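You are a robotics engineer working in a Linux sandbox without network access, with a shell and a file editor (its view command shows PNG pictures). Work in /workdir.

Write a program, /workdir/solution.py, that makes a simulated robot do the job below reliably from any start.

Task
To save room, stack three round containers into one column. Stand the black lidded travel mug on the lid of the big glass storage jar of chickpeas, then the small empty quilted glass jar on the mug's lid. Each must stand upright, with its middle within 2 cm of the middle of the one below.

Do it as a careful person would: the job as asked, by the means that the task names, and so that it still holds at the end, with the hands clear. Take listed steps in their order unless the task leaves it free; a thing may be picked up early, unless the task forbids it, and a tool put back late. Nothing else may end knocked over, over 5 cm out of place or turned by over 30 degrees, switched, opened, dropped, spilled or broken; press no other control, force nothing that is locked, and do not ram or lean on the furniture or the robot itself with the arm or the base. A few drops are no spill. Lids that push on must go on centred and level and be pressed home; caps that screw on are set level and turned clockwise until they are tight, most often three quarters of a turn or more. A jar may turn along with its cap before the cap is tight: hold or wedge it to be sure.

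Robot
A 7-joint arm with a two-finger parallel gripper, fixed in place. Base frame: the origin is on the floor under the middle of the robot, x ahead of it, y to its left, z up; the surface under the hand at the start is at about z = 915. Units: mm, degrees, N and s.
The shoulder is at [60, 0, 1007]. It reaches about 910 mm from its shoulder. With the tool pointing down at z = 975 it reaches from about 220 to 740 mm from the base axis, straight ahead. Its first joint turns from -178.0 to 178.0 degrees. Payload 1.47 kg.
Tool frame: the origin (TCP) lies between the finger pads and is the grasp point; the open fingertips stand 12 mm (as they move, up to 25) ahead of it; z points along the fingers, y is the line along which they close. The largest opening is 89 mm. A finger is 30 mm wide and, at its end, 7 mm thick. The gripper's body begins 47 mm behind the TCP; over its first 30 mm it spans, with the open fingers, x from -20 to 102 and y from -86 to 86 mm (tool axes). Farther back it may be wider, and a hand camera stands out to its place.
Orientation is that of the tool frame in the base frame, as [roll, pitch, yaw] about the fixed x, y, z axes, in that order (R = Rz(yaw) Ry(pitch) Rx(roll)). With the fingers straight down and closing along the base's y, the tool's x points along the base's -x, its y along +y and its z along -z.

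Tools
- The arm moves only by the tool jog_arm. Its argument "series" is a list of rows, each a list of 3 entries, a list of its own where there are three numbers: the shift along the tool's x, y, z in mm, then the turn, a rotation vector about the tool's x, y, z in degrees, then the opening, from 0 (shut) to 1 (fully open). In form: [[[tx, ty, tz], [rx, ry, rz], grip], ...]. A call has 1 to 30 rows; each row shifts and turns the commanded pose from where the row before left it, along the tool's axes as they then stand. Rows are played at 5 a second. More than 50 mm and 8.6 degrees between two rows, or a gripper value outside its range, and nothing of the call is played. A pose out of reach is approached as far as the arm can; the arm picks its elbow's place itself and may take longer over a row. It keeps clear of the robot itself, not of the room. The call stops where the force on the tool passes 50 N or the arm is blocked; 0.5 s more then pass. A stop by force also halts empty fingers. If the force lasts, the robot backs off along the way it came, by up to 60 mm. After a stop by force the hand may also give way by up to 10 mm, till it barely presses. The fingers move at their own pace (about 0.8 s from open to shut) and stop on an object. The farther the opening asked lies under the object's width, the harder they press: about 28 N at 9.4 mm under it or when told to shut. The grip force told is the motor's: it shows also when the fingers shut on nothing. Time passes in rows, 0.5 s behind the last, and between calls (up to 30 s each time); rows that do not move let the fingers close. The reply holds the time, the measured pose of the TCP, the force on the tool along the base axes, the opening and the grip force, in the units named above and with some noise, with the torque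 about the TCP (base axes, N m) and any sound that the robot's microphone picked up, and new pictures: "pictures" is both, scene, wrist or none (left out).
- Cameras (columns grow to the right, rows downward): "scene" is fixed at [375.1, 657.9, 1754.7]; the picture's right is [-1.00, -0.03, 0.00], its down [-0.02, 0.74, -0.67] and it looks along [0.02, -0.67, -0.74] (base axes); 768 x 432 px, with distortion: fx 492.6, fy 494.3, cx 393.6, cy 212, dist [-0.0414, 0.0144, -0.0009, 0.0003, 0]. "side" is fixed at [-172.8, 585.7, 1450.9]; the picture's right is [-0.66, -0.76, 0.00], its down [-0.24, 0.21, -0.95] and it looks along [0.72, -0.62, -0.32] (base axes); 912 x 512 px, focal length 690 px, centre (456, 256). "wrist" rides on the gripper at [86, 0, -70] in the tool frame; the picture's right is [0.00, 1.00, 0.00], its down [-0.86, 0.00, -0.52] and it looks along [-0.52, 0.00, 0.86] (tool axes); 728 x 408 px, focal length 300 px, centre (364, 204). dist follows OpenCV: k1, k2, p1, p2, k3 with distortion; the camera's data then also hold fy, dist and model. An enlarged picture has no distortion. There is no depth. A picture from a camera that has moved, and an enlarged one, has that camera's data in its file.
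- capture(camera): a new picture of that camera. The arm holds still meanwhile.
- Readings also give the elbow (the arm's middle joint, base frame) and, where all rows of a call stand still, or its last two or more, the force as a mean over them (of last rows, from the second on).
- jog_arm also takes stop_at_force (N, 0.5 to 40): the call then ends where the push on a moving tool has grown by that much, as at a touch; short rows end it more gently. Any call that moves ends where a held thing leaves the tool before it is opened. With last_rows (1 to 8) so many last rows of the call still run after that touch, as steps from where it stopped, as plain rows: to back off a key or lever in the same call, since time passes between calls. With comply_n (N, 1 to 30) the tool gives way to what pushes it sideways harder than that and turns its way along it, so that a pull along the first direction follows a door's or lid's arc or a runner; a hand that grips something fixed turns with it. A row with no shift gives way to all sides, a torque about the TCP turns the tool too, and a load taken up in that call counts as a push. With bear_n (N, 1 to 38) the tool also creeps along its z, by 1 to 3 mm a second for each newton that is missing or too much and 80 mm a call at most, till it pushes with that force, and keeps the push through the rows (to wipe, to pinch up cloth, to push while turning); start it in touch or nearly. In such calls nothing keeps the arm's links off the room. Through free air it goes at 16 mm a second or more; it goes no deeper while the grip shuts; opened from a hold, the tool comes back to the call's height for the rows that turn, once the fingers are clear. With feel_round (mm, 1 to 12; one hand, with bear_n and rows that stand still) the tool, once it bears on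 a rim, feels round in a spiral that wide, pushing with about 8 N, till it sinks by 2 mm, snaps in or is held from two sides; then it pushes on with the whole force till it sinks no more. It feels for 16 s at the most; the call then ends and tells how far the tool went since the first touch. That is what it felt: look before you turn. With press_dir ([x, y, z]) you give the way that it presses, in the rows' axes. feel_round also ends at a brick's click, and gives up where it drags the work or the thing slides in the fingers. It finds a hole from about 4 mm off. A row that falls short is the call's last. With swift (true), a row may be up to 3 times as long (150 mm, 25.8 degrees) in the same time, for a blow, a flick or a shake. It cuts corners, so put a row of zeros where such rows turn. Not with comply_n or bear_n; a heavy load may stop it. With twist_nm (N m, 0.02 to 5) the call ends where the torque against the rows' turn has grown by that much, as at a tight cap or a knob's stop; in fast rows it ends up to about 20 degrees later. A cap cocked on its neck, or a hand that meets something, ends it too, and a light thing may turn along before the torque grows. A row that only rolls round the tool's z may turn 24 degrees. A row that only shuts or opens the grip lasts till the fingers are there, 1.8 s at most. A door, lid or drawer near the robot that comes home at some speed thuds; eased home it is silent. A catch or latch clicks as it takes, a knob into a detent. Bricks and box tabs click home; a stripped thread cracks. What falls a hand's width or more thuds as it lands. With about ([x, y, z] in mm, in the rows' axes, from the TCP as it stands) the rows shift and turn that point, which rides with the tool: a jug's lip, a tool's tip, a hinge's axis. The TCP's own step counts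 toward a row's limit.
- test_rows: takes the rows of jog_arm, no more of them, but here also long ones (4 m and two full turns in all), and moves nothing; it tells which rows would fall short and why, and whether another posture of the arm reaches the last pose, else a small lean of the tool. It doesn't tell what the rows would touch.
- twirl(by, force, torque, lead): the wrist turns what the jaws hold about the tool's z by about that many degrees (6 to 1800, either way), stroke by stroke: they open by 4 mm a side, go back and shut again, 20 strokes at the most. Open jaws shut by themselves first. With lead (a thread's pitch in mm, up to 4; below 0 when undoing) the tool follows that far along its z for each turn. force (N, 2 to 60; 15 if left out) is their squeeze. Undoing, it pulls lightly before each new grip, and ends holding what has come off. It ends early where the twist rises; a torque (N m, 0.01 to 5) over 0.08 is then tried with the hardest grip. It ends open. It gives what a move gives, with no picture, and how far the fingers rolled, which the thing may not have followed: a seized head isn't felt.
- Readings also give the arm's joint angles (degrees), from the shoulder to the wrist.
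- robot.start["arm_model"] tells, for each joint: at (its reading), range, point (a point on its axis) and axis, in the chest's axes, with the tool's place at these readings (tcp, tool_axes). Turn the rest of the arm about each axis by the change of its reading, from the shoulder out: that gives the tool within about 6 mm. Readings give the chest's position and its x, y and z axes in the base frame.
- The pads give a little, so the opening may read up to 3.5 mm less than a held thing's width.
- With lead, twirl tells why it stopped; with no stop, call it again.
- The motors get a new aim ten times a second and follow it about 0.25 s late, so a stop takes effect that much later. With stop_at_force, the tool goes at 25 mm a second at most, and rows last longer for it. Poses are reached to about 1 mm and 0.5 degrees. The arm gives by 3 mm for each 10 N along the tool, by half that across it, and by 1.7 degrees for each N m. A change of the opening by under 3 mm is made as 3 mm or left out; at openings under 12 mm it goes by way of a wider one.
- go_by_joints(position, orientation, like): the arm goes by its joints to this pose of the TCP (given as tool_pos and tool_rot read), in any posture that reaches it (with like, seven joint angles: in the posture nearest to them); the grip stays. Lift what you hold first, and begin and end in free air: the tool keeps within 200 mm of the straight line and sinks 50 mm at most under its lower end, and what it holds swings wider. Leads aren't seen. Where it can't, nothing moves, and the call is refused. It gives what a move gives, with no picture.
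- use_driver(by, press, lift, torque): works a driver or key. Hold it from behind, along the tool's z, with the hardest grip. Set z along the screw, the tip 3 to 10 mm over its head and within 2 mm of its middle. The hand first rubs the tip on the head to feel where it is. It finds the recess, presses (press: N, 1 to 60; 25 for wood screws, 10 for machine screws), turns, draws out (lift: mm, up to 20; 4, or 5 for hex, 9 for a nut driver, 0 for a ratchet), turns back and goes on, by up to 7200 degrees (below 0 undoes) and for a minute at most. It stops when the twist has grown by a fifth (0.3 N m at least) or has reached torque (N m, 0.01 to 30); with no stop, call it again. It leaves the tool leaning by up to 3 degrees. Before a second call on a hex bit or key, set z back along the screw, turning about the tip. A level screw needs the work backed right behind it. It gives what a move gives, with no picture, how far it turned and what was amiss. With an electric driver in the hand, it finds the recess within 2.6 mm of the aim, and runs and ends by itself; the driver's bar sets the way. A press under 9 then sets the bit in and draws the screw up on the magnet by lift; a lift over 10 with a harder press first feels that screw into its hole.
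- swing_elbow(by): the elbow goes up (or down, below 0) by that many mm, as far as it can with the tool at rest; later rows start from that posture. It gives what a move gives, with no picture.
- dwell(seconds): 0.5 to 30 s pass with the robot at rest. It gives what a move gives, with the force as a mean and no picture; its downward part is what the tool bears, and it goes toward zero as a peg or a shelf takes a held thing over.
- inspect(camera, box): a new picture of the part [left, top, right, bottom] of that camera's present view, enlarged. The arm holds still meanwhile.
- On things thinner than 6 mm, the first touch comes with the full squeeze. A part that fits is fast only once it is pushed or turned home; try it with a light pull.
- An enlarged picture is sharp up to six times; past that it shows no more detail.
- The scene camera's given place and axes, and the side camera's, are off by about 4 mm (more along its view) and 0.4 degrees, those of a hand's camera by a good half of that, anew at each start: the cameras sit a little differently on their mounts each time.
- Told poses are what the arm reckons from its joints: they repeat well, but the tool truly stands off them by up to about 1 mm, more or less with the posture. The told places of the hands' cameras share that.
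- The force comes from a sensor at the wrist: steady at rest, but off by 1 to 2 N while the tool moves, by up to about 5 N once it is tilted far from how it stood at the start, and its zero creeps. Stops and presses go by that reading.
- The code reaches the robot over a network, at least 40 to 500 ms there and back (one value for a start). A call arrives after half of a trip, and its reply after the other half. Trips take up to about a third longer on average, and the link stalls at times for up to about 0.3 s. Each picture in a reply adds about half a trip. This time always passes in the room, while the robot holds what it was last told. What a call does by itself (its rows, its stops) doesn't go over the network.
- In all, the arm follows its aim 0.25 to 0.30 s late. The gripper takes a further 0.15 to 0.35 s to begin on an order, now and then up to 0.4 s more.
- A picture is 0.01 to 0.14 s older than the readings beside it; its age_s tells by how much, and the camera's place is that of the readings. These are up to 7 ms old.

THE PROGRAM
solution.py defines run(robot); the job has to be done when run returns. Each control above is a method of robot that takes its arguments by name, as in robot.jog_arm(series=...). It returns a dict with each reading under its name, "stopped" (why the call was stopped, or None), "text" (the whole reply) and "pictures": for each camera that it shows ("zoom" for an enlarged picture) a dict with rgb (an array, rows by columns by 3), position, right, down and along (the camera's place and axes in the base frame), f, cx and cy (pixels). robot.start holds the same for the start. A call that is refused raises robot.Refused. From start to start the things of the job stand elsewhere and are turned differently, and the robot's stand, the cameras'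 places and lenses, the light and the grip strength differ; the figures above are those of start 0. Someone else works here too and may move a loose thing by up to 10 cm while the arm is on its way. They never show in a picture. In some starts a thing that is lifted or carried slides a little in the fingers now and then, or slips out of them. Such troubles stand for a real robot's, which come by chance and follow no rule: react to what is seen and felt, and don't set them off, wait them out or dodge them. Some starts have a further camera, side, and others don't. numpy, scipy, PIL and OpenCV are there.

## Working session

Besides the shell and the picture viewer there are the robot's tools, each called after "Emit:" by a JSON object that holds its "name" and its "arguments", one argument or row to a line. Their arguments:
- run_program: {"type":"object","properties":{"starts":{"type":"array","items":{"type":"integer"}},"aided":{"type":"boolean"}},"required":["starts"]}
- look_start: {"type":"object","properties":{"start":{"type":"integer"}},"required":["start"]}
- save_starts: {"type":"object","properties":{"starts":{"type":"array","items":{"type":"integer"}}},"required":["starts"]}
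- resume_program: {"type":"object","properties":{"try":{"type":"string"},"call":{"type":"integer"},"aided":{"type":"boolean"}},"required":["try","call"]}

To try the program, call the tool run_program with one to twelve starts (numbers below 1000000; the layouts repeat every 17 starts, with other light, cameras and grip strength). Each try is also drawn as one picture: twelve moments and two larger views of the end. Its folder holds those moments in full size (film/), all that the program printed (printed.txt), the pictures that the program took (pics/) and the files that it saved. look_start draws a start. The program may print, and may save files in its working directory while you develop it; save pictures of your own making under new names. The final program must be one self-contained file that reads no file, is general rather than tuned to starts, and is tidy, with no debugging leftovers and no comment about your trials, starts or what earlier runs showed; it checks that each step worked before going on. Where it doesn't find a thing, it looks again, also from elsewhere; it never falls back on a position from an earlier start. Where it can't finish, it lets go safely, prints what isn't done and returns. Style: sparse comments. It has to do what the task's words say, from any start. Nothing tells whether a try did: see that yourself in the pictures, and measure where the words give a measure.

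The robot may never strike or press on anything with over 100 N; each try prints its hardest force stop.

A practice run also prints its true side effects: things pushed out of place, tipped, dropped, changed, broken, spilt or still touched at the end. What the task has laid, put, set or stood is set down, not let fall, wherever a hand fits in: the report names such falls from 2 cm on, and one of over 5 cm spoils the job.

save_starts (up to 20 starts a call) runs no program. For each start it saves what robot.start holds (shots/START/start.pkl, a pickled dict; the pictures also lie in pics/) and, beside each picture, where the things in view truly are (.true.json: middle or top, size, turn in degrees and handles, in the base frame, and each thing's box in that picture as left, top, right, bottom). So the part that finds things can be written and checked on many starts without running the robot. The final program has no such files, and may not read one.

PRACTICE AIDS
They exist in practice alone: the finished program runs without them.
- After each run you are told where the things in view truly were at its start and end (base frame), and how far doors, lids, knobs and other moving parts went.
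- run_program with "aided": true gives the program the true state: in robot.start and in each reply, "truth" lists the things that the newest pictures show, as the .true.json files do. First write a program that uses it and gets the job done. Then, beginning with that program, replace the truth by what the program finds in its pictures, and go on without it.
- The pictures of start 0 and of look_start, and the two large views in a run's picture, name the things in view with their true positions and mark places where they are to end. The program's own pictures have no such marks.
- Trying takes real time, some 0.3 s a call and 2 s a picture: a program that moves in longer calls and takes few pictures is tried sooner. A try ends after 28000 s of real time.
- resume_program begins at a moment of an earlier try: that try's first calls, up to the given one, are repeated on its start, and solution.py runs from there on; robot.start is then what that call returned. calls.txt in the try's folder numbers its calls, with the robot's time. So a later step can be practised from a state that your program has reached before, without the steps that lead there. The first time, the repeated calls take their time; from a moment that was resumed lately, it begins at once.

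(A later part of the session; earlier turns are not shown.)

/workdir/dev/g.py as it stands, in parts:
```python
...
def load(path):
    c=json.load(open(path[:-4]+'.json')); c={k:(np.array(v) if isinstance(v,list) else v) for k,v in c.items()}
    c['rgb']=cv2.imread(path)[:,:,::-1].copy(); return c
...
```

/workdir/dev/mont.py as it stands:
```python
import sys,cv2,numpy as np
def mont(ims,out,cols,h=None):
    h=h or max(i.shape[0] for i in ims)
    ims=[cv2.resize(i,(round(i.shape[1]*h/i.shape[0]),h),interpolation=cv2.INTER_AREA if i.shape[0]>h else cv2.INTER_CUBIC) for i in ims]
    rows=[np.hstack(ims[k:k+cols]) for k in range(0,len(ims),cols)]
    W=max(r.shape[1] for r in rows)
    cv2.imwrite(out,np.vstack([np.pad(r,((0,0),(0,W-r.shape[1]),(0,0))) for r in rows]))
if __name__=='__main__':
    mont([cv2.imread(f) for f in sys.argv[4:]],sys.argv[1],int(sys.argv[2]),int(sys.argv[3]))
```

```bash
cd /workdir; cat > solution.py <<'E'
import numpy as np, pickle, os
from scipy.spatial.transform import Rotation as Rot
np.set_printoptions(precision=1,suppress=True)
def tool_axes(pitch, heading):
    p,h=np.radians([pitch,heading])
    z=np.array([np.cos(p)*np.cos(h),np.cos(p)*np.sin(h),-np.sin(p)])
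    x=np.array([np.sin(p)*np.cos(h),np.sin(p)*np.sin(h),np.cos(p)])
    return np.column_stack([x,np.cross(z,x),z])
class H:
    def __init__(s,robot):
        s.r=robot; s.last=robot.start; s.grip=1; s.log=[]; s.truth={}; s.note(robot.start,'start')
    def note(s,r,tag):
        if 'tool_pos' in r: s.last=r
        s.log.append((tag,{k:v for k,v in r.items()}))
        for t in r.get('truth',[]):
            n=t['name']
            if n=='lid': n='biglid' if max(t['size'])>95 else 'muglid'
            s.truth[n]=t
        if 'tool_pos' in r: print(tag,r['t'],r['tool_pos'],r['tool_rot'],'F',r['force'],r['moment'],'w',r['width'],r['grasp_force'],r['joint angles'],r['stopped'],[ (k,r[k]) for k in r if 'sound' in k or 'mean' in k])
        if r.get('truth'): print('      ',[(t['name'][:7],t['centre'],t['tilt']) for t in r['truth']])
        return r
    def pose(s): return np.array(s.last['tool_pos']),Rot.from_euler('xyz',s.last['tool_rot'],degrees=True).as_matrix()
    def move(s,p,R=None,step=30,tag='move',pictures='both',**kw):
        p0,R0=s.pose(); R=R0 if R is None else R
        rv=Rot.from_matrix(R0.T@R).as_rotvec(); n=int(min(30,max(1,np.ceil(np.linalg.norm(p-p0)/step),np.ceil(np.degrees(np.linalg.norm(rv))/6))))
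        rows=[]
        for k in range(n):
            Rk=R0@Rot.from_rotvec(rv*k/n).as_matrix()
            rows.append([(Rk.T@(p-p0)/n).tolist(),np.degrees(rv/n).tolist(),s.grip])
        return s.note(s.r.jog_arm(series=rows,pictures=pictures,**kw),tag)
    def fingers(s,g):
        s.grip=g
        return s.note(s.r.jog_arm(series=[[[0,0,0],[0,0,0],g]]*4,pictures='both'),'grip')
def head(p): return np.degrees(np.arctan2(p[1],p[0]-60))
def run(robot):
    h=H(robot)
    R=tool_axes(50,0)
    h.note(robot.go_by_joints(position=[430,0,1290],orientation=Rot.from_matrix(R).as_euler('xyz',degrees=True).tolist(),like=[0,-50,0,50,0,60,0]),'home')
    h.move(np.array([430,0,1290.]))
    for name,sup,top,d,P,suptop in (('travel mug','biglid',1090,23,50,1095),('quilted glass jar','muglid',1013,22,48,1270)):
        c=np.array(h.truth[name]['centre']); R=tool_axes(P,head(c)); g=np.array([c[0],c[1],top-d])
        pre=g-R[:,2]*70
        h.move(np.r_[pre[:2],h.pose()[0][2]],R,tag='over')
        h.move(pre+[0,0,60],R,tag='high')
        h.move(pre,R,tag='pre')
        c=np.array(h.truth[name]['centre']); g=np.array([c[0],c[1],top-d]); pre=g-R[:,2]*50
        h.move(pre,R,tag='pre')
        h.move(g,R,step=10,stop_at_force=6,tag='in')
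        h.fingers(0)
        h.move(g+[0,0,15],R,step=8,tag='lift')
        h.note(robot.dwell(seconds=1),'dwell')
        zt=suptop+(top-d-915)
        h.move(np.r_[g[:2],zt+30],R,tag='up')
        c=np.array(h.truth[sup]['centre']); R=tool_axes(P,head(c))
        h.move(np.r_[c[:2],zt+30],R,tag='carry')
        c=np.array(h.truth[sup]['centre'])
        h.move(np.r_[c[:2],zt+12],R,tag='hover')
        h.move(np.r_[c[:2],zt-15],R,step=2,stop_at_force=4,tag='down')
        h.note(robot.dwell(seconds=1),'dwell')
        h.fingers(1)
        h.move(h.pose()[0]-R[:,2]*70,R,step=10,tag='out')
        h.move(h.pose()[0]-[50,0,0],R,tag='back')
    h.note(robot.capture(camera='side'),'side')
    pickle.dump(h.log,open('out.pkl','wb'))
E
```

```text
(no output)
```

Emit:
{"name": "run_program", "arguments": {
  "starts": [0],
  "aided": true
}}

```text
start 0: the program crashed; ended at 51 s after 23 calls; force stops 0; side effects: none; picture: runs/003_start0/film.png
truly, at the start (base frame, mm): travel mug middle [501.0, 308.0, 991.0], turned -121.0 degrees; glass storage jar middle [486.0, 68.0, 997.0], turned 149.0 degrees; quilted glass jar middle [497.0, -121.0, 964.0], turned 165.0 degrees; lid middle [486.0, 68.0, 1082.0], turned 149.0 degrees; lid middle [501.0, 308.0, 1075.0], turned -121.0 degrees
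truly, at the end (base frame, mm): travel mug middle [487.0, 69.0, 1171.0], turned -147.0 degrees; glass storage jar middle [486.0, 68.0, 997.0], turned 149.0 degrees; quilted glass jar middle [497.0, -121.0, 964.0], turned 165.0 degrees; lid middle [486.0, 68.0, 1082.0], turned 149.0 degrees; dinner plate middle [715.0, -255.0, 927.0], turned -90.0 degrees; lid middle [487.0, 69.0, 1255.0], turned -147.0 degrees; bottle brush middle [620.0, 250.0, 947.0], turned -87.0 degrees; washing up bowl middle [865.0, 85.0, 990.0], turned -90.0 degrees; kettle switch middle [778.0, -444.0, 953.0], turned to 0.0 degrees (shut 0.0, open 14.0); side plate middle [675.0, -515.0, 925.0], turned -90.0 degrees
truly, parts that move: kettle switch turns from 0 (shut) to 14 (open) degrees: 0 at the start, 0 to 0 on the way, 0 at the end
7.3, -35.7, -4.7, 111.5, -5.3, 62.4, 3.9] None []
       [('travel ', [487.0, 69.0, 1171.0], 0), ('glass s', [486.0, 68.0, 997.0], 0), ('quilted', [497.0, -121.0, 964.0], 0), ('lid', [487.0, 69.0, 1255.0], 0), ('lid', [486.0, 68.0, 1082.0], 0)]
high 44.3 [451.6, -109.5, 1103.7] [179.8, -42.5, -15.6] F [0.0, 0.3, 0.3] [-0.06, 0.01, -0.04] w 88.7 0.0 [-9.9, -44.3, -5.0, 150.0, -8.1, 32.0, 6.1] None []
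       [('travel ', [487.0, 69.0, 1171.0], 0), ('glass s', [486.0, 68.0, 997.0], 0), ('quilted', [497.0, -121.0, 964.0], 0), ('lid', [486.0, 68.0, 1082.0], 0), ('lid', [487.0, 69.0, 1255.0], 0), ('dinner ', [715.0, -255.0, 927.0], 0)]
pre 46.0 [452.5, -107.9, 1042.6] [-179.9, -41.6, -15.3] F [0.0, 0.0, 0.3] [-0.01, 0.03, -0.03] w 88.7 0.1 [-10.2, -41.6, -5.9, 158.1, -8.8, 21.9, 6.1] None []
       [('travel ', [487.0, 69.0, 1171.0], 0), ('glass s', [486.0, 68.0, 997.0], 0), ('quilted', [497.0, -121.0, 964.0], 0), ('lid', [486.0, 68.0, 1082.0], 0), ('lid', [487.0, 69.0, 1255.0], 0), ('dinner ', [715.0, -255.0, 927.0], 0), ('bottle ', [620.0, 250.0, 947.0], 0)]
pre 47.6 [464.3, -111.8, 1028.6] [-180.0, -42.0, -15.4] F [0.2, 0.3, 0.3] [-0.05, 0.06, -0.05] w 88.7 0.1 [-10.7, -37.3, -5.7, 158.2, -9.1, 17.1, 6.5] None []
       [('travel ', [487.0, 69.0, 1171.0], 0), ('glass s', [486.0, 68.0, 997.0], 0), ('quilted', [497.0, -121.0, 964.0], 0), ('lid', [486.0, 68.0, 1082.0], 0), ('lid', [487.0, 69.0, 1255.0], 0), ('dinner ', [715.0, -255.0, 927.0], 0), ('bottle ', [620.0, 250.0, 947.0], 0), ('washing', [865.0, 85.0, 990.0], 0)]
in 50.8 [497.0, -121.6, 991.2] [-180.0, -42.0, -15.5] F [-0.2, 0.1, 0.0] [-0.04, -0.01, -0.01] w 88.7 0.0 [-11.2, -24.7, -6.0, 156.4, -9.5, 6.2, 6.9] None []
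Traceback (most recent call last):
  File "solution.py", line 48, in run
    h.move(g,R,step=10,stop_at_force=6,tag='in')
    ~~~~~~^^^^^^^^^^^^^^^^^^^^^^^^^^^^^^^^^^^^^^
  File "solution.py", line 30, in move
    return s.note(s.r.jog_arm(series=rows,pictures=pictures,**kw),tag)
           ~~~~~~^^^^^^^^^^^^^^^^^^^^^^^^^^^^^^^^^^^^^^^^^^^^^^^^^^^^^
  File "solution.py", line 20, in note
    if r.get('truth'): print('      ',[(t['name'][:7],t['centre'],t['tilt']) for t in r['truth']])
                                                                  ~^^^^^^^^
KeyError: 'tilt'
```

```bash
cd /workdir; python3 - <<'E'
s=open('solution.py').read()
s=s.replace("[(t['name'][:7],t['centre'],t['tilt']) for t in r['truth']]","[(t['name'][:7],t['centre'],t.get('tilt')) for t in r['truth'] if t['name'] in ('travel mug','glass storage jar','quilted glass jar')]")
s=s.replace("    pickle.dump(h.log,open('out.pkl','wb'))","    pickle.dump(h.log,open('out.pkl','wb'))\n    print('.'*1500)")
open('solution.py','w').write(s)
E
cut -c1-220 runs/003_start0/printed.txt | grep -v '^    ' | head -40
```

```text
start 0.0 [310.3, 78.6, 1280.6] [180.0, 0.1, -179.9] F [0.0, 0.0, 0.0] [0.0, 0.0, 0.0] w 88.7 0.0 [80.5, -34.0, -29.2, 85.1, -19.2, 123.8, -135.5] None []
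home 3.5 [430.2, 0.2, 1290.2] [-179.9, -39.8, -0.1] F [0.3, 0.3, 0.1] [-0.07, 0.05, -0.03] w 88.7 0.0 [0.3, -41.3, -0.1, 115.2, -0.2, 66.2, 0.3] None []
move 4.5 [430.0, 0.2, 1290.2] [-180.0, -39.8, 0.0] F [0.4, 0.3, 0.3] [-0.07, 0.07, -0.02] w 88.7 0.1 [0.3, -41.3, -0.2, 115.2, -0.2, 66.2, 0.2] None []
over 7.8 [463.3, 282.3, 1289.6] [179.8, -40.0, 35.1] F [0.1, 0.0, -0.1] [-0.02, -0.01, 0.04] w 88.7 0.1 [15.9, -20.8, 14.0, 101.0, 8.6, 59.4, -5.9] None []
high 9.7 [464.9, 281.8, 1181.2] [179.8, -40.1, 35.0] F [-0.2, -0.2, 0.4] [-0.02, -0.01, 0.05] w 88.7 0.0 [17.4, -25.4, 14.1, 122.9, 11.3, 42.0, -8.2] None []
pre 11.4 [463.8, 282.1, 1120.4] [-179.7, -40.2, 34.8] F [0.5, -0.2, -0.1] [-0.01, 0.07, 0.07] w 88.7 0.1 [18.7, -25.4, 14.4, 132.8, 13.1, 32.0, -9.5] None []
pre 12.7 [475.2, 290.2, 1105.1] [179.8, -39.9, 35.0] F [0.3, 0.1, 0.3] [-0.05, 0.05, 0.03] w 88.7 0.1 [18.0, -22.0, 15.6, 132.5, 12.1, 29.2, -8.8] None []
in 15.8 [500.9, 308.2, 1067.1] [179.8, -39.9, 35.1] F [0.1, -0.2, -0.2] [0.01, -0.02, 0.06] w 88.7 0.2 [16.9, -14.0, 17.7, 131.9, 10.0, 21.7, -7.3] None []
grip 18.0 [500.0, 308.4, 1067.3] [179.7, -40.1, 35.2] F [-0.8, 0.2, 2.3] [-0.02, -0.07, 0.04] w 81.5 28.1 [16.9, -14.1, 17.8, 132.1, 9.8, 21.5, -7.2] None [('mean force', [-0.54, 0.01, 1.2])]
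lift 19.5 [502.2, 307.3, 1081.5] [-179.4, -39.8, 34.6] F [0.4, -0.1, -2.0] [-0.05, 0.07, 0.05] w 81.5 27.6 [17.2, -14.5, 16.9, 129.9, 10.8, 24.5, -8.0] None []
dwell 21.6 [502.2, 307.5, 1081.6] [-179.4, -39.8, 34.6] F [0.1, 0.1, -2.6] [-0.04, 0.0, 0.03] w 81.5 27.1 [17.2, -14.5, 16.9, 129.9, 10.8, 24.4, -8.0] None [('mean force', [0.1, 0.02, -2.66])]
up 23.9 [500.2, 308.6, 1276.7] [179.7, -39.9, 35.1] F [-0.1, 0.0, -2.6] [-0.03, -0.02, 0.03] w 81.5 27.6 [15.2, -13.0, 16.5, 96.4, 6.0, 56.3, -3.9] None []
carry 26.8 [484.6, 67.4, 1276.3] [-179.8, -40.4, 8.8] F [0.3, 0.2, -2.6] [-0.05, 0.06, 0.01] w 81.5 27.6 [4.5, -32.5, 2.8, 113.0, 3.0, 59.1, -2.0] None []
hover 28.1 [486.5, 67.9, 1259.7] [-179.8, -40.0, 8.8] F [0.0, 0.0, -2.3] [-0.03, 0.03, 0.01] w 81.5 27.2 [4.6, -33.0, 2.8, 115.9, 3.1, 57.1, -2.1] None []
down 30.9 [486.0, 67.8, 1247.5] [-179.9, -39.9, 8.9] F [0.6, -0.3, -1.7] [-0.03, -0.06, 0.05] w 81.5 28.0 [4.6, -33.9, 2.9, 118.6, 3.1, 55.3, -2.1] stopped in row 9: the force on the tool changed by as much as was asked;
dwell 33.0 [486.0, 67.9, 1247.6] [-179.8, -39.8, 8.8] F [0.1, -0.1, -2.9] [-0.03, -0.01, 0.02] w 81.5 27.4 [4.6, -33.8, 2.9, 118.5, 3.1, 55.5, -2.1] None [('mean force', [0.21, -0.13, -2.69])]
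grip 35.2 [486.0, 67.9, 1247.6] [-179.8, -39.8, 8.8] F [0.2, 0.0, 0.1] [-0.03, 0.02, 0.02] w 88.7 0.2 [4.6, -33.8, 2.9, 118.5, 3.1, 55.5, -2.1] None [('mean force', [0.18, -0.06, -0.58])]
out 37.8 [442.1, 61.3, 1301.0] [179.9, -40.0, 9.2] F [0.3, 0.2, 0.0] [-0.04, 0.02, -0.01] w 88.7 0.0 [4.7, -37.6, 2.3, 111.3, 2.9, 66.3, -2.3] None []
back 39.4 [391.7, 61.0, 1301.4] [179.8, -40.0, 9.3] F [0.0, 0.0, 0.1] [-0.05, 0.0, 0.0] w 88.7 0.1 [5.0, -45.9, 2.7, 115.3, 3.0, 70.5, -1.6] None []
over 41.8 [452.4, -108.7, 1300.6] [-179.7, -41.8, -15.5] F [0.2, -0.1, -0.3] [-0.03, -0.01, -0.01] w 88.7 0.1 [-7.3, -35.7, -4.7, 111.5, -5.3, 62.4, 3.9] None []
high 44.3 [451.6, -109.5, 1103.7] [179.8, -42.5, -15.6] F [0.0, 0.3, 0.3] [-0.06, 0.01, -0.04] w 88.7 0.0 [-9.9, -44.3, -5.0, 150.0, -8.1, 32.0, 6.1] None []
pre 46.0 [452.5, -107.9, 1042.6] [-179.9, -41.6, -15.3] F [0.0, 0.0, 0.3] [-0.01, 0.03, -0.03] w 88.7 0.1 [-10.2, -41.6, -5.9, 158.1, -8.8, 21.9, 6.1] None []
pre 47.6 [464.3, -111.8, 1028.6] [-180.0, -42.0, -15.4] F [0.2, 0.3, 0.3] [-0.05, 0.06, -0.05] w 88.7 0.1 [-10.7, -37.3, -5.7, 158.2, -9.1, 17.1, 6.5] None []
in 50.8 [497.0, -121.6, 991.2] [-180.0, -42.0, -15.5] F [-0.2, 0.1, 0.0] [-0.04, -0.01, -0.01] w 88.7 0.0 [-11.2, -24.7, -6.0, 156.4, -9.5, 6.2, 6.9] None []
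Traceback (most recent call last):
  File "solution.py", line 48, in run
  File "solution.py", line 30, in move
  File "solution.py", line 20, in note
KeyError: 'tilt'
```

Emit:
{"name": "run_program", "arguments": {
  "starts": [0,1,2,3,4,7],
  "aided": true
}}

```text
start 0: the program ran to its end; ended at 76 s after 35 calls; force stops 0; side effects: none; picture: runs/004_start0/film.png
truly, at the start (base frame, mm): travel mug middle [501.0, 308.0, 991.0], turned -121.0 degrees; glass storage jar middle [486.0, 68.0, 997.0], turned 149.0 degrees; quilted glass jar middle [497.0, -121.0, 964.0], turned 165.0 degrees; lid middle [486.0, 68.0, 1082.0], turned 149.0 degrees; lid middle [501.0, 308.0, 1075.0], turned -121.0 degrees
truly, at the end (base frame, mm): travel mug middle [486.0, 68.0, 1171.0], turned -147.0 degrees; glass storage jar middle [486.0, 68.0, 997.0], turned 149.0 degrees; quilted glass jar middle [485.0, 67.0, 1319.0], turned -171.0 degrees; lid middle [486.0, 68.0, 1255.0], turned -147.0 degrees; lid middle [486.0, 68.0, 1082.0], turned 149.0 degrees
truly, parts that move: kettle switch turns from 0 (shut) to 14 (open) degrees: 0 at the start, 0 to 0 on the way, 0 at the end
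66.0, 1319.0], 0)]
grip 70.7 [484.6, 67.5, 1345.6] [-179.8, -41.9, 9.2] F [0.3, 0.2, 0.1] [-0.06, 0.04, 0.0] w 88.7 0.1 [3.3, -27.5, 3.3, 97.9, 3.5, 67.7, -2.5] None [('mean force', [0.3, 0.1, 0.18])]
       [('travel ', [486.0, 68.0, 1171.0], 0), ('glass s', [486.0, 68.0, 997.0], 0), ('quilted', [485.0, 67.0, 1319.0], 0)]
out 73.2 [438.2, 59.6, 1397.4] [-179.8, -41.9, 9.1] F [0.4, 0.0, -0.2] [-0.03, 0.03, 0.02] w 88.7 0.0 [3.4, -28.7, 2.6, 88.1, 3.5, 78.7, -2.5] None []
       [('travel ', [486.0, 68.0, 1171.0], 0), ('glass s', [486.0, 68.0, 997.0], 0), ('quilted', [485.0, 67.0, 1319.0], 0)]
back 74.8 [388.5, 59.8, 1396.4] [179.4, -42.3, 9.1] F [0.4, 0.4, 0.2] [-0.08, 0.04, -0.03] w 88.7 0.1 [3.3, -36.4, 3.3, 92.7, 3.0, 81.4, -1.5] None []
       [('travel ', [486.0, 68.0, 1171.0], 0), ('glass s', [486.0, 68.0, 997.0], 0), ('quilted', [485.0, 67.0, 1319.0], 0)]
       [('travel ', [486.0, 68.0, 1171.0], 0), ('glass s', [486.0, 68.0, 997.0], 0), ('quilted', [485.0, 67.0, 1319.0], 0)]
.........................................................................................................................................................................................................................................................................................................................................................................................................................................................................................................................................................................................................................................................................................................................................................................................................................................................................................................................................................................................................................................................................................................................................................................................................................................................................................................................................................................................................................................................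...................................................................................................

start 1: the program ran to its end; ended at 63 s after 35 calls; force stops 0; side effects: none; picture: runs/004_start1/film.png
truly, at the start (base frame, mm): travel mug middle [458.0, 302.0, 991.0], turned -15.0 degrees; glass storage jar middle [593.0, -13.0, 997.0], turned 20.0 degrees; quilted glass jar middle [518.0, -335.0, 964.0], turned 13.0 degrees; lid middle [593.0, -13.0, 1082.0], turned 20.0 degrees
truly, at the end (base frame, mm): travel mug middle [592.0, -12.0, 1171.0], turned -53.0 degrees; glass storage jar middle [593.0, -13.0, 997.0], turned 20.0 degrees; quilted glass jar middle [594.0, -15.0, 1319.0], turned 50.0 degrees; lid middle [592.0, -12.0, 1255.0], turned -53.0 degrees; lid middle [593.0, -13.0, 1082.0], turned 20.0 degrees
91.1, -12.8, 1358.9] [179.9, -42.3, -0.9] F [-0.4, -0.5, -0.2] [0.06, -0.07, 0.04] w 88.9 0.1 [0.6, -8.0, -1.8, 78.8, -0.2, 67.0, -0.3] None [('mean force', [-0.47, -0.4, -0.1])]
       [('travel ', [592.0, -12.0, 1171.0], 0), ('glass s', [593.0, -13.0, 997.0], 0), ('quilted', [594.0, -15.0, 1319.0], 0)]
out 61.6 [545.1, -11.6, 1411.1] [179.9, -41.8, -1.5] F [-0.5, 0.2, -0.1] [-0.04, -0.07, -0.05] w 88.9 0.0 [0.6, -8.7, -1.5, 68.3, -0.7, 78.6, 0.5] None []
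       [('travel ', [592.0, -12.0, 1171.0], 0), ('glass s', [593.0, -13.0, 997.0], 0), ('quilted', [594.0, -15.0, 1319.0], 0)]
back 62.6 [494.2, -11.4, 1409.8] [179.9, -42.1, -1.0] F [-0.2, 0.2, -0.7] [-0.02, -0.08, -0.03] w 88.9 0.0 [0.7, -18.5, -1.5, 78.0, -0.6, 78.4, 0.0] None []
       [('travel ', [592.0, -12.0, 1171.0], 0), ('glass s', [593.0, -13.0, 997.0], 0), ('quilted', [594.0, -15.0, 1319.0], 0)]
       [('travel ', [592.0, -12.0, 1171.0], 0), ('glass s', [593.0, -13.0, 997.0], 0), ('quilted', [594.0, -15.0, 1319.0], 0)]
............................................................................................................................................................................................................................................................................................................................................................................................................................................................................................................................................................................................................................................................................................................................................................................................................................................................................................................................................................................................................................................................................................................................................................................................................................................................................................................................................................................................................................................................................................................................................................

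start 2: the program ran to its end; ended at 80 s after 35 calls; force stops 0; side effects: quilted jar tipped; travel mug tipped; quilted jar was dropped, not set down; picture: runs/004_start2/film.png
truly, at the start (base frame, mm): travel mug middle [516.0, 251.0, 991.0], turned 30.0 degrees; glass storage jar middle [510.0, -57.0, 997.0], turned -81.0 degrees; quilted glass jar middle [611.0, -388.0, 964.0], turned -70.0 degrees; lid middle [516.0, 251.0, 1075.0], turned 30.0 degrees; lid middle [510.0, -57.0, 1082.0], turned -81.0 degrees
truly, at the end (base frame, mm): travel mug middle [483.0, 320.0, 954.0], turned 9.0 degrees; glass storage jar middle [510.0, -58.0, 997.0], turned -81.0 degrees; quilted glass jar middle [454.0, 85.0, 955.0], turned 22.0 degrees; lid middle [510.0, -58.0, 1082.0], turned -81.0 degrees
truly, parts that move: top drawer slides from 0 (shut) to 575 (open) mm: 0 at the start, 0 to 0 on the way, 0 at the end; kettle switch turns from 0 (shut) to 14 (open) degrees: 0 at the start, 0 to 0 on the way, 0 at the end; kettle lid turns from 0 (shut) to 82 (open) degrees: -0 at the start, -0 to -0 on the way, -0 at the end
[502.8, -18.9, 1330.4] [179.8, -42.1, -7.2] F [0.3, 0.0, -0.7] [0.0, -0.03, 0.0] w 88.8 0.0 [-41.6, -31.2, 24.3, 99.9, 19.4, 66.9, -9.3] None [('mean force', [0.2, -0.11, -1.03])]
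       [('travel ', [483.0, 320.0, 954.0], 86), ('glass s', [510.0, -58.0, 997.0], 0), ('quilted', [454.0, 85.0, 955.0], 89)]
out 77.9 [455.7, -13.4, 1382.6] [179.8, -42.2, -7.3] F [0.1, 0.0, -0.8] [0.0, -0.06, 0.02] w 88.8 0.0 [-40.3, -32.4, 20.0, 90.8, 18.7, 77.8, -8.7] None []
       [('travel ', [483.0, 320.0, 954.0], 86), ('glass s', [510.0, -58.0, 997.0], 0), ('quilted', [454.0, 85.0, 955.0], 89)]
back 79.5 [405.6, -12.9, 1382.6] [179.9, -42.0, -7.3] F [-0.1, 0.2, -0.6] [-0.02, -0.06, 0.01] w 88.8 0.0 [-39.2, -39.5, 15.3, 94.7, 20.6, 82.1, -11.5] None []
       [('travel ', [483.0, 320.0, 954.0], 86), ('glass s', [510.0, -58.0, 997.0], 0), ('quilted', [454.0, 85.0, 955.0], 89)]
       [('travel ', [483.0, 320.0, 954.0], 86), ('glass s', [510.0, -58.0, 997.0], 0), ('quilted', [454.0, 85.0, 955.0], 89)]
............................................................................................................................................................................................................................................................................................................................................................................................................................................................................................................................................................................................................................................................................................................................................................................................................................................................................................................................................................................................................................................................................................................................................................................................................................................................................................................................................................................................................................................................................................................................................................

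start 3: the program ran to its end; ended at 83 s after 35 calls; force stops 0; side effects: none; picture: runs/004_start3/film.png
truly, at the start (base frame, mm): travel mug middle [559.0, 124.0, 991.0], turned -19.0 degrees; glass storage jar middle [528.0, -43.0, 997.0], turned -8.0 degrees; quilted glass jar middle [472.0, -397.0, 964.0], turned -117.0 degrees; lid middle [528.0, -43.0, 1082.0], turned -8.0 degrees; lid middle [559.0, 124.0, 1075.0], turned -19.0 degrees
truly, at the end (base frame, mm): travel mug middle [529.0, -44.0, 1171.0], turned -38.0 degrees; glass storage jar middle [528.0, -43.0, 997.0], turned -8.0 degrees; quilted glass jar middle [529.0, -44.0, 1319.0], turned -79.0 degrees; lid middle [529.0, -44.0, 1255.0], turned -38.0 degrees; lid middle [528.0, -43.0, 1082.0], turned -8.0 degrees
truly, parts that move: kettle switch turns from 0 (shut) to 14 (open) degrees: 0 at the start, 0 to 0 on the way, 0 at the end
 [528.9, -43.8, 1346.6] [180.0, -41.9, -5.4] F [0.3, -0.5, -0.2] [0.05, 0.04, 0.03] w 88.4 0.2 [-1.9, -20.3, -2.3, 92.3, -1.7, 66.1, 1.1] None [('mean force', [0.26, -0.41, -0.56])]
       [('travel ', [529.0, -44.0, 1171.0], 0), ('glass s', [528.0, -43.0, 997.0], 0), ('quilted', [529.0, -44.0, 1319.0], 0)]
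out 79.8 [481.8, -39.4, 1399.3] [-180.0, -42.0, -5.4] F [0.4, -0.3, 0.4] [0.04, 0.12, 0.01] w 88.4 0.1 [-1.9, -21.9, -2.0, 83.0, -1.7, 76.9, 1.1] None []
       [('travel ', [529.0, -44.0, 1171.0], 0), ('glass s', [528.0, -43.0, 997.0], 0), ('quilted', [529.0, -44.0, 1319.0], 0)]
back 81.5 [432.4, -40.1, 1397.6] [-180.0, -42.0, -5.4] F [0.5, -0.3, 0.0] [0.04, 0.07, 0.02] w 88.4 0.0 [-2.0, -29.9, -2.1, 88.8, -1.9, 79.1, 0.8] None []
       [('travel ', [529.0, -44.0, 1171.0], 0), ('glass s', [528.0, -43.0, 997.0], 0), ('quilted', [529.0, -44.0, 1319.0], 0)]
       [('travel ', [529.0, -44.0, 1171.0], 0), ('glass s', [528.0, -43.0, 997.0], 0), ('quilted', [529.0, -44.0, 1319.0], 0)]
............................................................................................................................................................................................................................................................................................................................................................................................................................................................................................................................................................................................................................................................................................................................................................................................................................................................................................................................................................................................................................................................................................................................................................................................................................................................................................................................................................................................................................................................................................................................................................

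start 4: the program ran to its end; ended at 81 s after 35 calls; force stops 0; side effects: none; picture: runs/004_start4/film.png
truly, at the start (base frame, mm): travel mug middle [429.0, 263.0, 991.0], turned -79.0 degrees; glass storage jar middle [583.0, 47.0, 997.0], turned 124.0 degrees; quilted glass jar middle [498.0, -154.0, 964.0], turned 127.0 degrees; lid middle [429.0, 263.0, 1075.0], turned -79.0 degrees; lid middle [583.0, 47.0, 1082.0], turned 124.0 degrees
truly, at the end (base frame, mm): travel mug middle [582.0, 46.0, 1171.0], turned -110.0 degrees; glass storage jar middle [583.0, 47.0, 997.0], turned 124.0 degrees; quilted glass jar middle [582.0, 46.0, 1319.0], turned 154.0 degrees; lid middle [583.0, 46.0, 1255.0], turned -110.0 degrees; lid middle [583.0, 47.0, 1082.0], turned 124.0 degrees
truly, parts that move: kettle switch turns from 0 (shut) to 14 (open) degrees: 0 at the start, 0 to 0 on the way, 0 at the end
319.0], 0)]
grip 75.3 [583.0, 45.6, 1347.6] [179.9, -42.2, 5.4] F [-0.1, 0.3, 0.2] [0.0, -0.02, -0.08] w 88.8 0.0 [1.4, -10.5, 2.9, 83.4, 1.2, 64.9, -1.0] None [('mean force', [-0.15, 0.25, 0.03])]
       [('travel ', [582.0, 46.0, 1171.0], 0), ('glass s', [583.0, 47.0, 997.0], 0), ('quilted', [582.0, 46.0, 1319.0], 0)]
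out 78.0 [536.8, 41.6, 1399.1] [-179.8, -41.8, 4.7] F [-0.2, 0.4, 0.2] [-0.01, -0.02, -0.08] w 88.8 0.2 [1.3, -12.1, 2.7, 74.3, 1.1, 75.9, -0.4] None []
       [('travel ', [582.0, 46.0, 1171.0], 0), ('glass s', [583.0, 47.0, 997.0], 0), ('quilted', [582.0, 46.0, 1319.0], 0)]
back 79.8 [486.2, 41.7, 1399.2] [179.9, -42.2, 5.0] F [-0.8, 0.4, 0.3] [-0.01, -0.07, -0.1] w 88.8 0.1 [1.5, -21.3, 2.7, 82.7, 1.3, 76.4, -0.3] None []
       [('travel ', [582.0, 46.0, 1171.0], 0), ('glass s', [583.0, 47.0, 997.0], 0), ('quilted', [582.0, 46.0, 1319.0], 0)]
       [('travel ', [582.0, 46.0, 1171.0], 0), ('glass s', [583.0, 47.0, 997.0], 0), ('quilted', [582.0, 46.0, 1319.0], 0)]
............................................................................................................................................................................................................................................................................................................................................................................................................................................................................................................................................................................................................................................................................................................................................................................................................................................................................................................................................................................................................................................................................................................................................................................................................................................................................................................................................................................................................................................................................................................................................................

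start 7: the program ran to its end; ended at 60 s after 35 calls; force stops 0; side effects: none; picture: runs/004_start7/film.png
truly, at the start (base frame, mm): travel mug middle [502.0, 175.0, 991.0], turned -6.0 degrees; glass storage jar middle [528.0, -10.0, 997.0], turned -3.0 degrees; quilted glass jar middle [546.0, -212.0, 964.0], turned 140.0 degrees; lid middle [528.0, -10.0, 1082.0], turned -3.0 degrees; lid middle [502.0, 175.0, 1075.0], turned -6.0 degrees
truly, at the end (base frame, mm): travel mug middle [528.0, -9.0, 1171.0], turned -29.0 degrees; glass storage jar middle [528.0, -10.0, 997.0], turned -3.0 degrees; quilted glass jar middle [528.0, -9.0, 1319.0], turned 163.0 degrees; lid middle [528.0, -9.0, 1255.0], turned -29.0 degrees; lid middle [528.0, -10.0, 1082.0], turned -3.0 degrees
truly, parts that move: kettle switch turns from 0 (shut) to 14 (open) degrees: 0 at the start, 0 to 0 on the way, 0 at the end

grip 57.0 [527.4, -9.0, 1346.0] [179.9, -42.0, -1.0] F [-0.2, -0.2, 0.5] [0.02, 0.03, 0.01] w 88.8 0.1 [-0.6, -21.0, -0.4, 93.1, -0.2, 65.9, 0.1] None [('mean force', [-0.39, -0.22, 0.47])]
       [('travel ', [528.0, -9.0, 1171.0], 0), ('glass s', [528.0, -10.0, 997.0], 0), ('quilted', [528.0, -9.0, 1319.0], 0)]
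out 59.1 [480.5, -8.3, 1398.1] [179.9, -42.0, -1.0] F [-0.3, -0.1, 0.0] [0.02, -0.02, 0.02] w 88.8 0.0 [-0.6, -22.6, -0.4, 83.8, -0.2, 76.7, 0.0] None []
       [('travel ', [528.0, -9.0, 1171.0], 0), ('glass s', [528.0, -10.0, 997.0], 0), ('quilted', [528.0, -9.0, 1319.0], 0)]
back 60.3 [430.1, -7.7, 1398.0] [179.9, -42.1, -1.0] F [-0.5, -0.4, 0.8] [0.05, 0.03, 0.04] w 88.8 0.1 [-0.6, -30.6, -0.3, 89.3, -0.3, 79.2, 0.0] None []
       [('travel ', [528.0, -9.0, 1171.0], 0), ('glass s', [528.0, -10.0, 997.0], 0), ('quilted', [528.0, -9.0, 1319.0], 0)]
       [('travel ', [528.0, -9.0, 1171.0], 0), ('glass s', [528.0, -10.0, 997.0], 0), ('quilted', [528.0, -9.0, 1319.0], 0)]
............................................................................................................................................................................................................................................................................................................................................................................................................................................................................................................................................................................................................................................................................................................................................................................................................................................................................................................................................................................................................................................................................................................................................................................................................................................................................................................................................................................................................................................................................................................................................................
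```

```bash
cd /workdir; cat > dev/show.py <<'E'
import sys,pickle
for d in sys.argv[1:]:
    print(d)
    for tag,r in pickle.load(open(d+'/out.pkl','rb')):
        if 'tool_pos' not in r: continue
        tr={t['name'][0]:(tuple(int(x) for x in t['centre']),t.get('tilt')) for t in r.get('truth',[]) if t['name'] in ('travel mug','glass storage jar','quilted glass jar')}
        extra=[l for l in r['text'].split('\n') if not l.startswith(('t:','tool_','force','moment','width','grasp','joint','elbow','chest','mean'))]
        print(f"{tag:6}{r['t']:5.1f}",r['tool_pos'],r['force'],r['width'],r['grasp_force'],' '.join(f'{k}{v[0]}{v[1]}' for k,v in tr.items()).replace(', ',','),extra or '')
E
python3 dev/show.py runs/004_start2 runs/004_start1
```

```text
runs/004_start2
start   0.0 [288.6, 139.1, 1279.5] [0.0, 0.0, 0.0] 88.8 0.1 t(516,251,991)0 g(510,-57,997)0 q(611,-388,964)0 
home    3.6 [429.5, -0.3, 1289.8] [0.2, -0.4, -0.6] 88.8 0.1 t(516,251,991)0 g(510,-57,997)0 q(611,-388,964)0 
move    4.6 [430.2, 0.7, 1290.2] [0.0, 0.0, -0.5] 88.8 0.0 t(516,251,991)0 g(510,-57,997)0 q(611,-388,964)0 
over    7.2 [477.7, 228.8, 1291.1] [-0.2, -0.3, 0.0] 88.8 0.1 t(516,251,991)0 g(510,-57,997)0 q(611,-388,964)0 
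high    9.1 [476.8, 229.4, 1179.8] [-0.6, -0.2, -0.3] 88.8 0.1 t(516,251,991)0 g(510,-57,997)0 q(611,-388,964)0 
pre    10.6 [476.1, 229.7, 1121.1] [-0.3, -0.4, -0.3] 88.8 0.1 t(516,251,991)0 g(510,-57,997)0 q(611,-388,964)0 
pre    11.8 [487.8, 234.7, 1104.6] [-0.6, -0.5, -0.6] 88.8 0.0 t(516,251,991)0 g(510,-57,997)0 q(611,-388,964)0 
in     14.9 [515.6, 251.7, 1067.4] [-0.4, -0.3, -0.4] 88.8 0.1 t(516,251,991)0 g(510,-57,997)0 q(611,-388,964)0 
grip   17.1 [515.4, 251.3, 1067.9] [-0.3, -0.6, -0.3] 81.5 27.4 t(516,251,992)0 g(510,-57,997)0 q(611,-388,964)0 
lift   18.6 [517.0, 251.0, 1081.4] [-0.3, -0.4, -3.1] 81.5 27.3 t(518,251,1005)0 g(510,-57,997)0 q(611,-388,964)0 
dwell  20.6 [517.0, 251.0, 1081.4] [-0.3, -0.3, -3.0] 81.5 27.7 t(518,251,1005)0 g(510,-57,997)0 q(611,-388,964)0 
up     23.0 [515.9, 251.3, 1276.6] [-0.3, -0.4, -3.1] 81.5 27.6 t(517,251,1200)0 g(510,-57,997)0 q(611,-388,964)0 
carry  26.2 [509.7, -56.9, 1276.9] [0.3, -0.1, -3.7] 81.5 27.3 t(510,-57,1201)0 g(510,-57,997)0 q(611,-388,964)0 
hover  27.5 [510.1, -56.9, 1259.7] [0.0, -0.2, -3.4] 81.5 27.8 t(510,-57,1183)0 g(510,-57,997)0 q(611,-388,964)0 
down   30.4 [509.2, -57.1, 1247.7] [0.2, -0.3, -2.4] 81.5 28.0 t(509,-58,1171)0 g(510,-57,997)0 q(611,-388,964)0 ["stopped in row 9: the force on the tool changed by as much as was asked; the commanded pose now lies on the row's line, as far along as the tool got"]
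dwell  32.4 [509.3, -57.1, 1247.9] [0.2, -0.2, -3.2] 81.5 27.6 t(509,-58,1172)0 g(510,-57,997)0 q(611,-388,964)0 
grip   34.4 [509.5, -57.1, 1247.6] [0.2, -0.2, -0.5] 88.8 0.1 t(509,-58,1171)0 g(510,-57,997)0 q(611,-388,964)0 
out    36.8 [464.7, -51.1, 1301.0] [0.6, 0.1, -0.7] 88.8 0.1 t(509,-58,1171)0 g(510,-57,997)0 q(611,-388,964)0 
back   38.3 [415.4, -51.3, 1300.5] [0.5, 0.2, -1.0] 88.8 0.1 t(509,-58,1171)0 g(510,-57,997)0 q(611,-388,964)0 
over   42.5 [571.4, -360.8, 1300.6] [0.5, 0.0, -0.7] 88.8 0.1 t(509,-58,1171)0 g(510,-57,997)0 q(611,-388,964)0 
high   45.8 [571.9, -361.6, 1102.5] [0.7, 0.0, -0.7] 88.8 0.1 t(509,-58,1171)0 g(510,-57,997)0 q(611,-388,964)0 
pre    47.3 [572.4, -361.3, 1043.4] [0.5, 0.3, -0.4] 88.8 0.1 t(509,-58,1171)0 g(510,-57,997)0 q(578,-379,964)0 
pre    48.7 [551.1, -360.6, 1030.9] [1.4, -0.2, 2.5] 88.8 0.1 t(509,-58,1171)0 g(510,-57,997)0 q(549,-372,965)2 
in     50.4 [554.4, -363.6, 1030.2] [0.5, 0.8, 1.0] 89.3 0.4 t(509,-58,1171)0 g(510,-57,997)0 q(551,-373,964)0 ["stopped in row 2: the force on the tool changed by as much as was asked; the commanded pose now lies on the row's line, as far along as the tool got"]
grip   53.8 [554.4, -362.7, 1029.4] [1.1, 0.6, -0.6] 5.3 26.8 t(509,-58,1171)0 g(510,-57,997)0 q(537,-398,965)1 
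lift   55.9 [581.9, -376.8, 1028.5] [0.3, 7.3, 21.2] 5.3 27.4 t(509,-58,1171)0 g(510,-57,997)0 q(557,-412,969)10 
dwell  57.9 [582.1, -377.0, 1028.4] [0.7, 6.3, 21.2] 5.3 27.1 t(509,-58,1171)0 g(510,-57,997)0 q(557,-412,969)10 
up     62.2 [582.8, -386.4, 1351.4] [1.2, 0.1, -2.6] 5.6 26.9 t(509,-58,1171)0 g(510,-57,997)0 q(557,-416,1288)9 
carry  65.7 [509.9, -58.2, 1378.2] [0.2, -0.4, -2.5] 5.3 26.4 t(506,-39,1176)14 g(510,-57,997)0 q(503,-96,1315)8 
hover  67.1 [503.6, -18.4, 1358.8] [0.5, 0.1, -2.8] 5.3 27.0 t(504,88,1059)135 g(510,-57,997)0 q(497,-57,1295)8 
down   71.0 [502.6, -18.7, 1330.8] [0.1, -0.2, -2.6] 5.3 27.0 t(483,320,954)86 g(510,-57,997)0 q(496,-57,1268)8 ['heard: thud, thud']
dwell  73.0 [502.7, -18.8, 1330.8] [0.1, -0.2, -2.5] 5.3 26.8 t(483,320,954)86 g(510,-57,997)0 q(496,-58,1268)8 
grip   75.4 [502.8, -18.9, 1330.4] [0.3, 0.0, -0.7] 88.8 0.0 t(483,320,954)86 g(510,-58,997)0 q(454,85,955)89 ['heard: thud, thud']
out    77.9 [455.7, -13.4, 1382.6] [0.1, 0.0, -0.8] 88.8 0.0 t(483,320,954)86 g(510,-58,997)0 q(454,85,955)89 
back   79.5 [405.6, -12.9, 1382.6] [-0.1, 0.2, -0.6] 88.8 0.0 t(483,320,954)86 g(510,-58,997)0 q(454,85,955)89 
runs/004_start1
start   0.0 [281.0, -154.2, 1279.5] [0.0, 0.0, 0.0] 88.9 0.1 t(458,302,991)0 g(593,-13,997)0 q(518,-335,964)0 
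home    3.6 [430.2, -0.1, 1289.8] [-0.3, -0.4, -0.1] 88.9 0.1 t(458,302,991)0 g(593,-13,997)0 q(518,-335,964)0 
move    4.4 [430.0, -0.0, 1289.7] [-0.2, -0.5, -0.5] 88.9 0.0 t(458,302,991)0 g(593,-13,997)0 q(518,-335,964)0 
over    7.2 [422.3, 275.6, 1291.0] [-0.6, -0.6, -0.3] 88.9 0.0 t(458,302,991)0 g(593,-13,997)0 q(518,-335,964)0 
high    8.6 [421.6, 273.5, 1180.6] [-0.5, -0.3, 0.0] 88.9 0.0 t(458,302,991)0 g(593,-13,997)0 q(518,-335,964)0 
pre     9.7 [422.6, 275.0, 1120.6] [-0.4, -0.2, -0.1] 88.9 0.0 t(458,302,991)0 g(593,-13,997)0 q(518,-335,964)0 
pre    10.5 [432.4, 283.5, 1106.0] [-0.4, -0.3, 0.0] 88.9 0.2 t(458,302,991)0 g(593,-13,997)0 q(518,-335,964)0 
in     13.2 [458.3, 301.6, 1066.7] [-0.3, -0.5, 0.0] 88.9 0.1 t(458,302,991)0 g(593,-13,997)0 q(518,-335,964)0 
grip   15.3 [457.8, 301.9, 1067.1] [-0.8, 0.1, 0.3] 80.6 26.0 t(459,302,992)0 g(593,-13,997)0 q(518,-335,964)0 
lift   16.3 [458.0, 301.7, 1080.6] [-0.4, -0.1, -3.0] 80.6 25.5 t(458,302,1005)1 g(593,-13,997)0 q(518,-335,964)0 
dwell  17.9 [458.2, 301.8, 1081.5] [-0.2, -0.3, -3.0] 80.6 25.7 t(458,302,1006)1 g(593,-13,997)0 q(518,-335,964)0 
up     19.9 [458.1, 302.0, 1275.6] [-0.1, 0.0, -3.7] 80.6 25.8 t(458,302,1201)1 g(593,-13,997)0 q(518,-335,964)0 
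carry  23.1 [594.9, -12.8, 1276.9] [-0.6, -0.2, -2.8] 80.6 25.6 t(595,-13,1202)1 g(593,-13,997)0 q(518,-335,964)0 
hover  24.1 [592.6, -12.1, 1259.0] [-0.3, -0.9, -3.0] 80.6 25.4 t(592,-12,1184)1 g(593,-13,997)0 q(518,-335,964)0 
down   26.6 [592.9, -13.0, 1246.9] [-0.4, -0.3, -1.7] 80.6 25.9 t(593,-13,1172)1 g(593,-13,997)0 q(518,-335,964)0 ["stopped in row 10: the force on the tool changed by as much as was asked; the commanded pose now lies on the row's line, as far along as the tool got"]
dwell  28.2 [593.0, -13.0, 1246.9] [-0.5, -0.2, -2.8] 80.6 25.5 t(593,-13,1172)1 g(593,-13,997)0 q(518,-335,964)0 
grip   30.0 [593.0, -13.0, 1246.8] [-0.8, -0.2, 0.0] 88.9 0.0 t(592,-12,1171)0 g(593,-13,997)0 q(518,-335,964)0 
out    32.3 [548.2, -12.0, 1300.4] [-0.9, -0.1, -0.4] 88.9 0.1 t(592,-12,1171)0 g(593,-13,997)0 q(518,-335,964)0 
back   33.5 [497.7, -11.8, 1300.1] [-0.3, -0.1, 0.2] 88.9 0.1 t(592,-12,1171)0 g(593,-13,997)0 q(518,-335,964)0 
over   36.2 [480.6, -307.3, 1299.6] [-0.1, -0.2, 0.0] 88.9 0.1 t(592,-12,1171)0 g(593,-13,997)0 q(518,-335,964)0 
high   38.3 [480.6, -307.8, 1103.4] [-0.6, -0.5, -0.1] 88.9 0.1 t(592,-12,1171)0 g(593,-13,997)0 q(518,-335,964)0 
pre    39.5 [480.9, -307.2, 1043.6] [-0.1, -0.5, -0.2] 88.9 0.0 t(592,-12,1171)0 g(593,-13,997)0 q(518,-335,964)0 
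pre    40.5 [491.0, -315.2, 1027.7] [-0.6, -0.6, -0.2] 88.9 0.1 t(592,-12,1171)0 g(593,-13,997)0 q(518,-335,964)0 
in     43.2 [517.7, -335.4, 991.1] [-0.7, -0.2, -0.1] 88.9 0.0 t(592,-12,1171)0 g(593,-13,997)0 q(518,-335,964)0 
grip   45.0 [518.3, -334.7, 991.6] [-0.6, 0.1, 0.0] 78.8 25.8 t(592,-12,1171)0 g(593,-13,997)0 q(517,-336,964)0 
lift   46.1 [517.8, -334.9, 1005.6] [-0.5, -0.4, -2.5] 78.8 25.7 t(592,-12,1171)0 g(593,-13,997)0 q(517,-336,978)1 
dwell  47.7 [517.8, -334.9, 1005.7] [-0.7, -0.4, -2.4] 78.8 25.9 t(592,-12,1171)0 g(593,-13,997)0 q(517,-336,978)1 
up     51.0 [519.8, -336.0, 1375.5] [-0.3, -0.7, -1.6] 78.5 25.0 t(592,-12,1171)0 g(593,-13,997)0 q(519,-337,1343)3 
carry  54.0 [591.0, -10.7, 1376.1] [-0.5, -0.7, -1.7] 78.5 25.7 t(592,-12,1171)0 g(593,-13,997)0 q(591,-12,1338)5 
hover  54.9 [591.2, -12.8, 1359.4] [-0.1, -0.6, 1.1] 78.5 26.0 t(592,-12,1171)0 g(593,-13,997)0 q(591,-14,1321)4 
down   56.0 [591.1, -12.7, 1358.9] [-0.6, -0.4, 0.7] 78.5 25.7 t(592,-12,1171)0 g(593,-13,997)0 q(591,-14,1321)4 ["stopped in row 3: the force on the tool changed by as much as was asked; the commanded pose now lies on the row's line, as far along as the tool got"]
dwell  57.7 [591.1, -12.7, 1359.0] [-0.9, -0.2, -0.1] 78.5 25.1 t(592,-12,1171)0 g(593,-13,997)0 q(591,-14,1321)4 
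grip   59.4 [591.1, -12.8, 1358.9] [-0.4, -0.5, -0.2] 88.9 0.1 t(592,-12,1171)0 g(593,-13,997)0 q(594,-15,1319)0 
out    61.6 [545.1, -11.6, 1411.1] [-0.5, 0.2, -0.1] 88.9 0.0 t(592,-12,1171)0 g(593,-13,997)0 q(594,-15,1319)0 
back   62.6 [494.2, -11.4, 1409.8] [-0.2, 0.2, -0.7] 88.9 0.0 t(592,-12,1171)0 g(593,-13,997)0 q(594,-15,1319)0 
```

View /workdir/runs/004_start2/film.png

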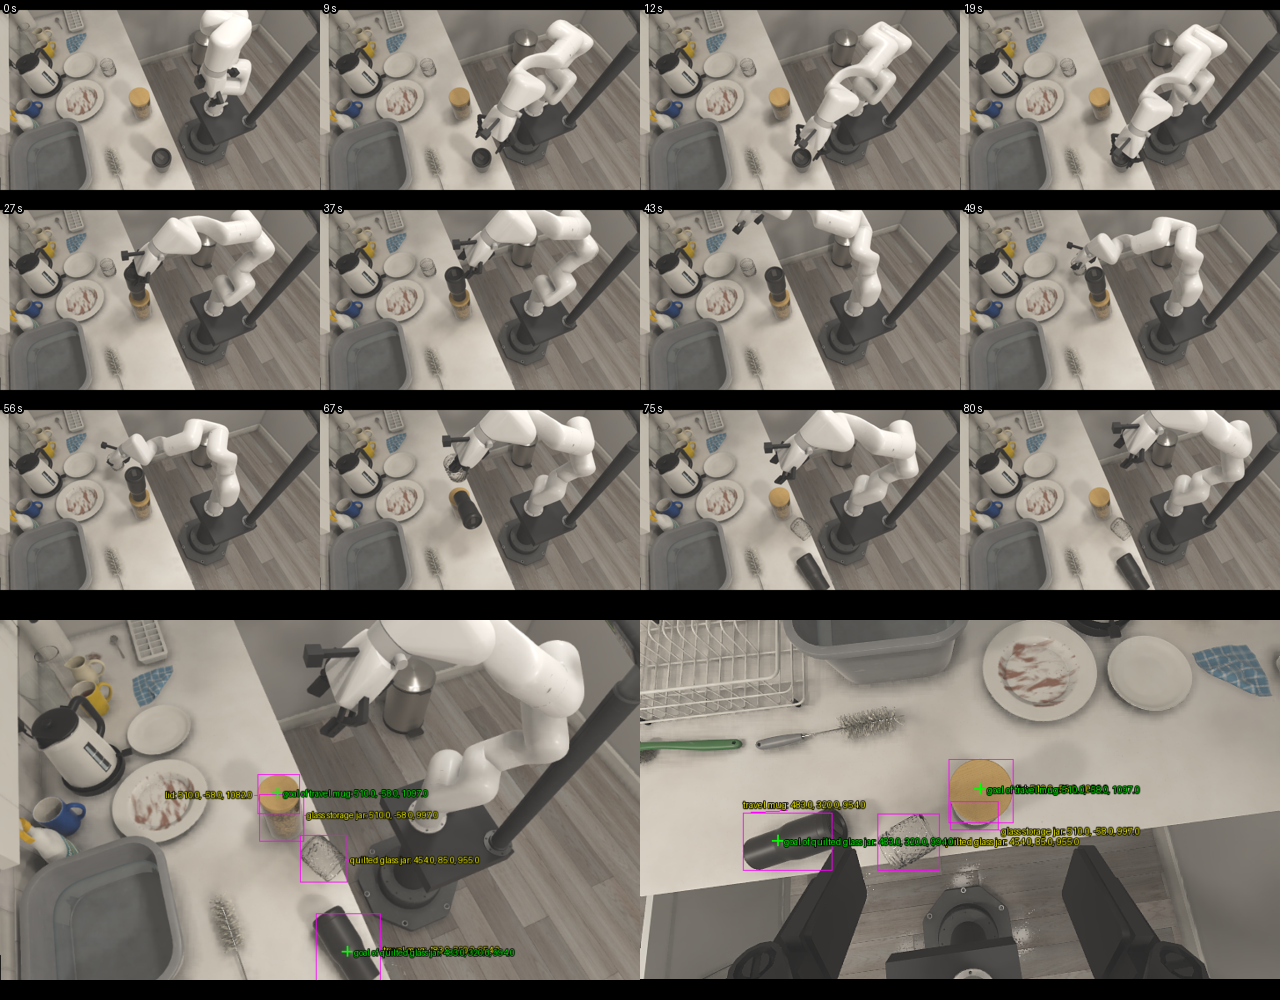

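```bash
cd /workdir; cat > dev/wm.py <<'E'
import sys,pickle,cv2
sys.path.insert(0,'/workdir/dev')
from mont import mont
log=pickle.load(open(sys.argv[1]+'/out.pkl','rb'))
cam=sys.argv[2]
ims=[]
for k in map(int,sys.argv[3:]):
    tag,r=log[k]; im=r['pictures'][cam]['rgb'][:,:,::-1].copy(); cv2.putText(im,f'{k} {tag}',(5,20),0,.6,(0,0,255),2); ims.append(im)
mont(ims,'/workdir/pics/a.jpg',3)
E
python3 dev/wm.py runs/004_start1 wrist 4 6 7 11 17 18 20 22 23 25 27 28 29 33 34
```

```text
(no output)
```

View /workdir/pics/a.jpg

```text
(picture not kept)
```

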